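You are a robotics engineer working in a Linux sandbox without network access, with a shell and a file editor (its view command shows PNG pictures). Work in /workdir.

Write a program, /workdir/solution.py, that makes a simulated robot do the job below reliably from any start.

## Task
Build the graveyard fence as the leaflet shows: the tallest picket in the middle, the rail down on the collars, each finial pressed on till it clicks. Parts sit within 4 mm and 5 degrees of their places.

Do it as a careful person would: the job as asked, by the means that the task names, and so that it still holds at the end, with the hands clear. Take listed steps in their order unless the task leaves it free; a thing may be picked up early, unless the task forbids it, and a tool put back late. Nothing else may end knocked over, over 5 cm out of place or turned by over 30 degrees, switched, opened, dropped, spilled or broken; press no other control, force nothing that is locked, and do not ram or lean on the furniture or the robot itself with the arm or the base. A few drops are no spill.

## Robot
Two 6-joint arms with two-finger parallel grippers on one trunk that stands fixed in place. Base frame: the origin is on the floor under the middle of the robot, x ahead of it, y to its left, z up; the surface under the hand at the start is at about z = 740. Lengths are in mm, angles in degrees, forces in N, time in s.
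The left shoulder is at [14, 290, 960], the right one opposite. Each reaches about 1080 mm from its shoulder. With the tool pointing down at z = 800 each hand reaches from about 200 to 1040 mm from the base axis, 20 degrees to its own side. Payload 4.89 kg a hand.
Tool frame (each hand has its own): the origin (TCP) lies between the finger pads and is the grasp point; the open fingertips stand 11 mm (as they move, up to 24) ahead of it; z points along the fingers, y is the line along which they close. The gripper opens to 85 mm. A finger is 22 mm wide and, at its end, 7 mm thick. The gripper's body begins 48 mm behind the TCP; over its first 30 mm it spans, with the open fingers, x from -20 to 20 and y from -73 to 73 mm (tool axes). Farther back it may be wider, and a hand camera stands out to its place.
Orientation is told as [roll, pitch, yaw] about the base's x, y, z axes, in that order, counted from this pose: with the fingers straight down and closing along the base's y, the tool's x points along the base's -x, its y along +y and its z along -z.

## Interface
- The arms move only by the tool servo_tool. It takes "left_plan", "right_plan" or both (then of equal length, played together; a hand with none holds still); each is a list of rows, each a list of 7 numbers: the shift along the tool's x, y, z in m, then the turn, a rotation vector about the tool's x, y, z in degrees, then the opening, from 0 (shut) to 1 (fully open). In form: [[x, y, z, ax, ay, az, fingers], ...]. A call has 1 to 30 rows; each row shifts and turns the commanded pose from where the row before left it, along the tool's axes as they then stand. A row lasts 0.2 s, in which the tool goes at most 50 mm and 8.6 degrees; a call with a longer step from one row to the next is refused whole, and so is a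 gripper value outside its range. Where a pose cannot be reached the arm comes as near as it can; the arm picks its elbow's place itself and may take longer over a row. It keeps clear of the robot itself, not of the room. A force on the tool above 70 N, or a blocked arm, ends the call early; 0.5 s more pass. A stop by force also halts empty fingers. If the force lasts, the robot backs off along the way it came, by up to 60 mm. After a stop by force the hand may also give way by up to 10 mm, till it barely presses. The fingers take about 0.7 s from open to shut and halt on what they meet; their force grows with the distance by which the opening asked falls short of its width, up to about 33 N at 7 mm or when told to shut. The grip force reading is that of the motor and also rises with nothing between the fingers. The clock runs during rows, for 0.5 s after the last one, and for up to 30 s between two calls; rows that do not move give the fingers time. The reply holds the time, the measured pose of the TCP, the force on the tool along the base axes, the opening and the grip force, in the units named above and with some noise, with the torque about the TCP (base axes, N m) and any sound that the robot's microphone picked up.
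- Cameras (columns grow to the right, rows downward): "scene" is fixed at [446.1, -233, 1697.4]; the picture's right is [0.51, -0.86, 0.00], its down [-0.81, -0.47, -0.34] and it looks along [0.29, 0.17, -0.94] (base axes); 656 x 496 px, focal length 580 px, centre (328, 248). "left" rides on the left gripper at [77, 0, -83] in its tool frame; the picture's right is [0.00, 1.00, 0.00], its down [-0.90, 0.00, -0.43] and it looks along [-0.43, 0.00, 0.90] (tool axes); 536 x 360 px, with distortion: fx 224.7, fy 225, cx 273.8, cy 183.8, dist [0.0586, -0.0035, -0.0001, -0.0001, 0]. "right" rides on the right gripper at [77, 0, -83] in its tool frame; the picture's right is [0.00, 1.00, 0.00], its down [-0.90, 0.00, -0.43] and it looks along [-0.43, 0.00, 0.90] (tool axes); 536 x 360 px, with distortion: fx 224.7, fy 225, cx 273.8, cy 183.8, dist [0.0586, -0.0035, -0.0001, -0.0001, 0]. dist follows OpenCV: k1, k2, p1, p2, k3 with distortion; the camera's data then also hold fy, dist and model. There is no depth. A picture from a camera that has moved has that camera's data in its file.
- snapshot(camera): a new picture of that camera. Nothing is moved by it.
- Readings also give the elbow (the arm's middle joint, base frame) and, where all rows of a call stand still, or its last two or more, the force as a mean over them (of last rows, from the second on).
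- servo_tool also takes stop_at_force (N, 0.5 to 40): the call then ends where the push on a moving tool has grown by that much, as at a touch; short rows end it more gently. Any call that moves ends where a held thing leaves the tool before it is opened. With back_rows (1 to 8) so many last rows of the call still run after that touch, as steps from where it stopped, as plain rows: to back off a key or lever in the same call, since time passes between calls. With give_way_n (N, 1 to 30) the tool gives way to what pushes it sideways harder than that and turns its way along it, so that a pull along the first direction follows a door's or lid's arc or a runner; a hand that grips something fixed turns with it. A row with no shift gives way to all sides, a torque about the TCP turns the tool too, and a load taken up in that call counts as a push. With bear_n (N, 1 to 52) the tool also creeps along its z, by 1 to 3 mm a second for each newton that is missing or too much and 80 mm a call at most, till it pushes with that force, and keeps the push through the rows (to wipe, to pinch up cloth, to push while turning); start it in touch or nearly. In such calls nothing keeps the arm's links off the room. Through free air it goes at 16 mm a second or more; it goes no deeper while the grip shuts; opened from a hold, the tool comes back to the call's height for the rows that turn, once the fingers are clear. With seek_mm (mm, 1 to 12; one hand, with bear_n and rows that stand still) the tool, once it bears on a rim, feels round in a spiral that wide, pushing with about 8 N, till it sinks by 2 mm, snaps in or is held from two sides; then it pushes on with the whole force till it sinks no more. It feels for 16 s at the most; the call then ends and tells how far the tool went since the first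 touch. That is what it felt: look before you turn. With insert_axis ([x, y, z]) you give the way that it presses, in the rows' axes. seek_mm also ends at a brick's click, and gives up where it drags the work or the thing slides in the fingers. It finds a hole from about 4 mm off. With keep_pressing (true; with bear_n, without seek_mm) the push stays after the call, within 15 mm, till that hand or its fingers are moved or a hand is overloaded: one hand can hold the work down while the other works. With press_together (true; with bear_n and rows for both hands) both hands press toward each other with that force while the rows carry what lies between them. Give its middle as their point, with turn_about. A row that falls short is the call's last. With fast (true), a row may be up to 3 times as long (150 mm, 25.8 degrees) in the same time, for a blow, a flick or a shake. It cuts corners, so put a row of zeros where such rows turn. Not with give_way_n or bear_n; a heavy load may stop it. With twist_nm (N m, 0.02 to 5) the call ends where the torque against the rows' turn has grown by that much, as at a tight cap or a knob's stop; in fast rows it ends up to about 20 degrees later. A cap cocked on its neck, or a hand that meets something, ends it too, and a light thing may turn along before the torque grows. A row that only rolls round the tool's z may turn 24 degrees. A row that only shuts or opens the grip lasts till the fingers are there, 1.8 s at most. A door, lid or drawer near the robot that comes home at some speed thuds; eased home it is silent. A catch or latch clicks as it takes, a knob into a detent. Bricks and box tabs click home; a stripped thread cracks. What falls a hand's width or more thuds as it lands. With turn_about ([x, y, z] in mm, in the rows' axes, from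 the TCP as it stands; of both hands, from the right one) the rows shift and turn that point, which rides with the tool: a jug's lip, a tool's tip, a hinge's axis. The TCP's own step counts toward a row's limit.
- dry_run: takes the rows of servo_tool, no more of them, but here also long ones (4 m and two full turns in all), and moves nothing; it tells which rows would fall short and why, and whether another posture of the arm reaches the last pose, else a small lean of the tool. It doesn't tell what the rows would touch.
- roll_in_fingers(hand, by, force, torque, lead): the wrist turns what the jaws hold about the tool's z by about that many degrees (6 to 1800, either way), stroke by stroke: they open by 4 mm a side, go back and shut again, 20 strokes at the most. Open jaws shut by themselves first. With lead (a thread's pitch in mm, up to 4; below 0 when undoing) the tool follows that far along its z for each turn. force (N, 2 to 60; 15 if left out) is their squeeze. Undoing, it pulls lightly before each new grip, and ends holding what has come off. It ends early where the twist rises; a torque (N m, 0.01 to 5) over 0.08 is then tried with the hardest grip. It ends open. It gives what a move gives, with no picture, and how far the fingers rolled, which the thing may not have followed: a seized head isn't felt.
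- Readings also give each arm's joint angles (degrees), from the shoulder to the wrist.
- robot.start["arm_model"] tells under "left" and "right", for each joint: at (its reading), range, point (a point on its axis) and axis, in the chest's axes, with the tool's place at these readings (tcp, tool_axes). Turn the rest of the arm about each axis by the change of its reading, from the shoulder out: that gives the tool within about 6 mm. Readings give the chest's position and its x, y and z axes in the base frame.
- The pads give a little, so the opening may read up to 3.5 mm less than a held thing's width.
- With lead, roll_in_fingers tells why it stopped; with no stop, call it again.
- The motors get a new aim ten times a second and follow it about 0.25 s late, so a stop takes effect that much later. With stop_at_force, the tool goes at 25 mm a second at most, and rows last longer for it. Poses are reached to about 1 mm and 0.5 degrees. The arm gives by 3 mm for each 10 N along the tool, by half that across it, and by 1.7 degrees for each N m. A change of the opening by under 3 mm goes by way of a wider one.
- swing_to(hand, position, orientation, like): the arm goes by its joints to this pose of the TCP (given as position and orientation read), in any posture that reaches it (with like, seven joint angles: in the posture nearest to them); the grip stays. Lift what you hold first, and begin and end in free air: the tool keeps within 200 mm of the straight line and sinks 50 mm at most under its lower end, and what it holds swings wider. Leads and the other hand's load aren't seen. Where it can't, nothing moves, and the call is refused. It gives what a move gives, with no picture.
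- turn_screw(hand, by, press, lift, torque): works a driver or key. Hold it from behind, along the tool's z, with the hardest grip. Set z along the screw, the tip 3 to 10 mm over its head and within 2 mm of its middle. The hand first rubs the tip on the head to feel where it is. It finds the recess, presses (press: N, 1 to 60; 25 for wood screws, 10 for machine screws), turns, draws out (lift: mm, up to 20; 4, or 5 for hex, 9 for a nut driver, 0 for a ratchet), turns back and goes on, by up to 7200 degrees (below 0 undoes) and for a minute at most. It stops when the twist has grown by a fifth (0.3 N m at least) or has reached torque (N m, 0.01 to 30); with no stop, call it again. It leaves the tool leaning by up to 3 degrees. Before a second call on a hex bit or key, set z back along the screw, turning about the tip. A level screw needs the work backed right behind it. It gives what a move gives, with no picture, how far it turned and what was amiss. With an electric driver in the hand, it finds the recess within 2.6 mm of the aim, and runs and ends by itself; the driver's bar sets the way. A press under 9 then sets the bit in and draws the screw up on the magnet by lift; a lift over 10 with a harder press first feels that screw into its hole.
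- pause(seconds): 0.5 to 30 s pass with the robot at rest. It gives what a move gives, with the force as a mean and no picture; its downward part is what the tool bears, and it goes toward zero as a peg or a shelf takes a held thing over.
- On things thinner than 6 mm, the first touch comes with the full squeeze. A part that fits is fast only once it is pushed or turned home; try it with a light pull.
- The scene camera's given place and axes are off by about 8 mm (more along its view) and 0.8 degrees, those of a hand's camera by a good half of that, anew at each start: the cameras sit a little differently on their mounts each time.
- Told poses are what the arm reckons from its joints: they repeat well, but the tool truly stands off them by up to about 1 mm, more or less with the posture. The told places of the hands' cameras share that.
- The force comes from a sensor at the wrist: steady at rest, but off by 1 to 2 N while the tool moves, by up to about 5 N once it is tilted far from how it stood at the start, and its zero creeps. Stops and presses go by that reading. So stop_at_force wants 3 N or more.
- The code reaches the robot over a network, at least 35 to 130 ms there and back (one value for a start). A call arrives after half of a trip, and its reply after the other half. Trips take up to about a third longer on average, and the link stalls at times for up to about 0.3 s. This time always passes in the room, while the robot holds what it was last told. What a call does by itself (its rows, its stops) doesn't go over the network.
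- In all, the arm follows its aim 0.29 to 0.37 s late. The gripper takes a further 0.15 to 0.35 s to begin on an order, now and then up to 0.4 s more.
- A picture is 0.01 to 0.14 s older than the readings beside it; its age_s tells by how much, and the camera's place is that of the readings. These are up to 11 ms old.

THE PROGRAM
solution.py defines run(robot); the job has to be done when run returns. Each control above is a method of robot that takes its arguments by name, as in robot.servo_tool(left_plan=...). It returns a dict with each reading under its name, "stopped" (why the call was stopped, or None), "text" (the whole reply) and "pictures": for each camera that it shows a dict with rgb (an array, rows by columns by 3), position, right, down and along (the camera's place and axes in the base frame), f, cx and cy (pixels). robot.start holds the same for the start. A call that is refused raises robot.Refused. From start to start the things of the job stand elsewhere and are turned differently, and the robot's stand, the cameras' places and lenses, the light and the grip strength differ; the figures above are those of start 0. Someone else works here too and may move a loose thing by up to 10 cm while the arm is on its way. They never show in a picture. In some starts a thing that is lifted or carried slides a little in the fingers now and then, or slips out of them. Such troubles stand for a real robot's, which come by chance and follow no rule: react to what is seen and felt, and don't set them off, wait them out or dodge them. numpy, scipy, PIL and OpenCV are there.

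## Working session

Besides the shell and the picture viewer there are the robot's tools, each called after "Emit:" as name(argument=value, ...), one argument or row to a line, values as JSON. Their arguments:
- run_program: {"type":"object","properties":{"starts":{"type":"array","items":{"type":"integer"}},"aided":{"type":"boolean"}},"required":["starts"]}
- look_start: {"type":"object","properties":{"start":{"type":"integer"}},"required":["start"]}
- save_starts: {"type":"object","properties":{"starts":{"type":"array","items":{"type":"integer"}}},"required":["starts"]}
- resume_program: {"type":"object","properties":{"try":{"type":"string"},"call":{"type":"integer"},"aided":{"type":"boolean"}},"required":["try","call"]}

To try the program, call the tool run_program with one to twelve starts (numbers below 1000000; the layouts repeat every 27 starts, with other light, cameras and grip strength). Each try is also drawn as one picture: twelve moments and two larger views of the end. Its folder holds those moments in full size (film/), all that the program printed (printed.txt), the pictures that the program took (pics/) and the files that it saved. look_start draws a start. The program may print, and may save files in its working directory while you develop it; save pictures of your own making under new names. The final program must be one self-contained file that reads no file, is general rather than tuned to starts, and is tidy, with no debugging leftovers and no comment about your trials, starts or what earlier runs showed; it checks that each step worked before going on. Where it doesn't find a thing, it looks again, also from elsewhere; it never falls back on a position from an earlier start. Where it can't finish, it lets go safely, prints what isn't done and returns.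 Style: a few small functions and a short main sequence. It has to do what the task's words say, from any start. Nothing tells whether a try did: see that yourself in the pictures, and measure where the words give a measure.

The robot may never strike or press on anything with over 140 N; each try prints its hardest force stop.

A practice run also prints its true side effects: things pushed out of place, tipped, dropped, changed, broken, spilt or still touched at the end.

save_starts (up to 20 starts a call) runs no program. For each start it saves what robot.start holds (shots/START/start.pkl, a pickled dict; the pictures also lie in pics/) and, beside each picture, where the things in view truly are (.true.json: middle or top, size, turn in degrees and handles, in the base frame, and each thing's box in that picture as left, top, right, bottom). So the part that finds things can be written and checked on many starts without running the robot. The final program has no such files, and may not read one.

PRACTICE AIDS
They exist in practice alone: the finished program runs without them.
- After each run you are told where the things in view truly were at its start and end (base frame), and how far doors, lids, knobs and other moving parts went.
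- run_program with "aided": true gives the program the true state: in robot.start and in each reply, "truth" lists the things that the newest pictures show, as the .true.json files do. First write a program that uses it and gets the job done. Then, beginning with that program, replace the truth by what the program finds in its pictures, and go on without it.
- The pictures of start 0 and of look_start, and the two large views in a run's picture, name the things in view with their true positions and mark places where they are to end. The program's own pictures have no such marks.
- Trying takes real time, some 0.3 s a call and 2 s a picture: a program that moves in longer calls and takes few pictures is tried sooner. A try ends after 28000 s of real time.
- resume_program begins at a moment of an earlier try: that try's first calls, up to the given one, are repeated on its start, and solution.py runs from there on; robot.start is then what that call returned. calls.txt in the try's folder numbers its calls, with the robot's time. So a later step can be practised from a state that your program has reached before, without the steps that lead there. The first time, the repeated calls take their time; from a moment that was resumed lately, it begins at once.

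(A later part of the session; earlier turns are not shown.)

View /workdir/v/m.png

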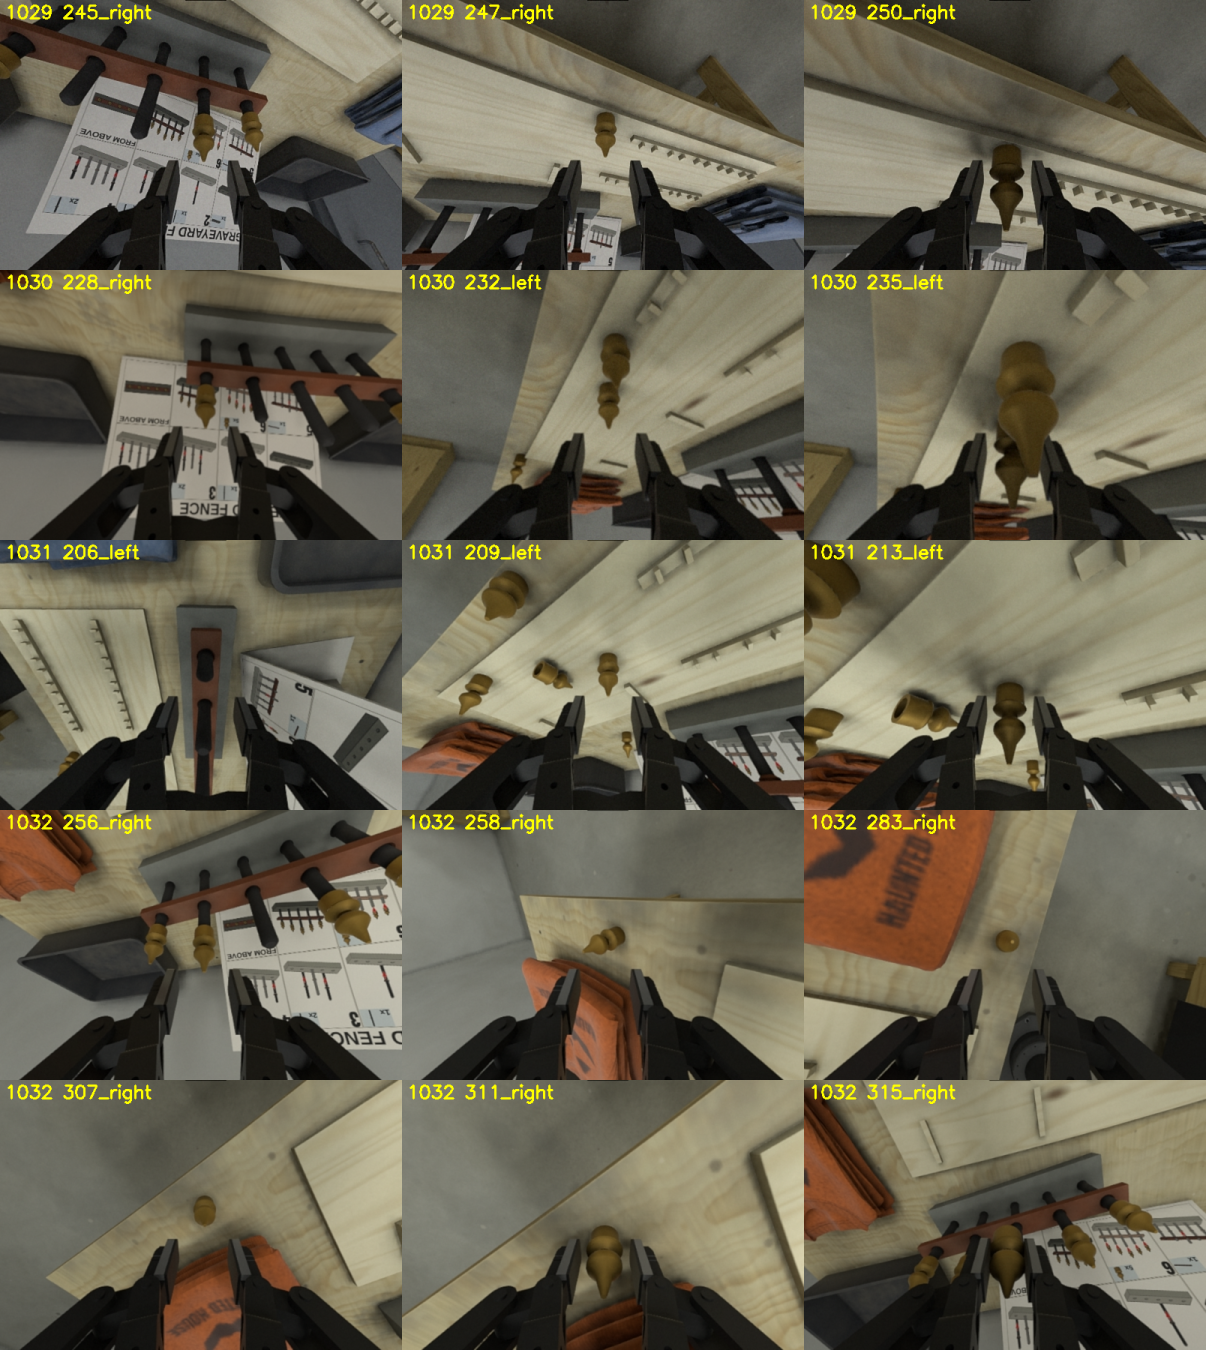

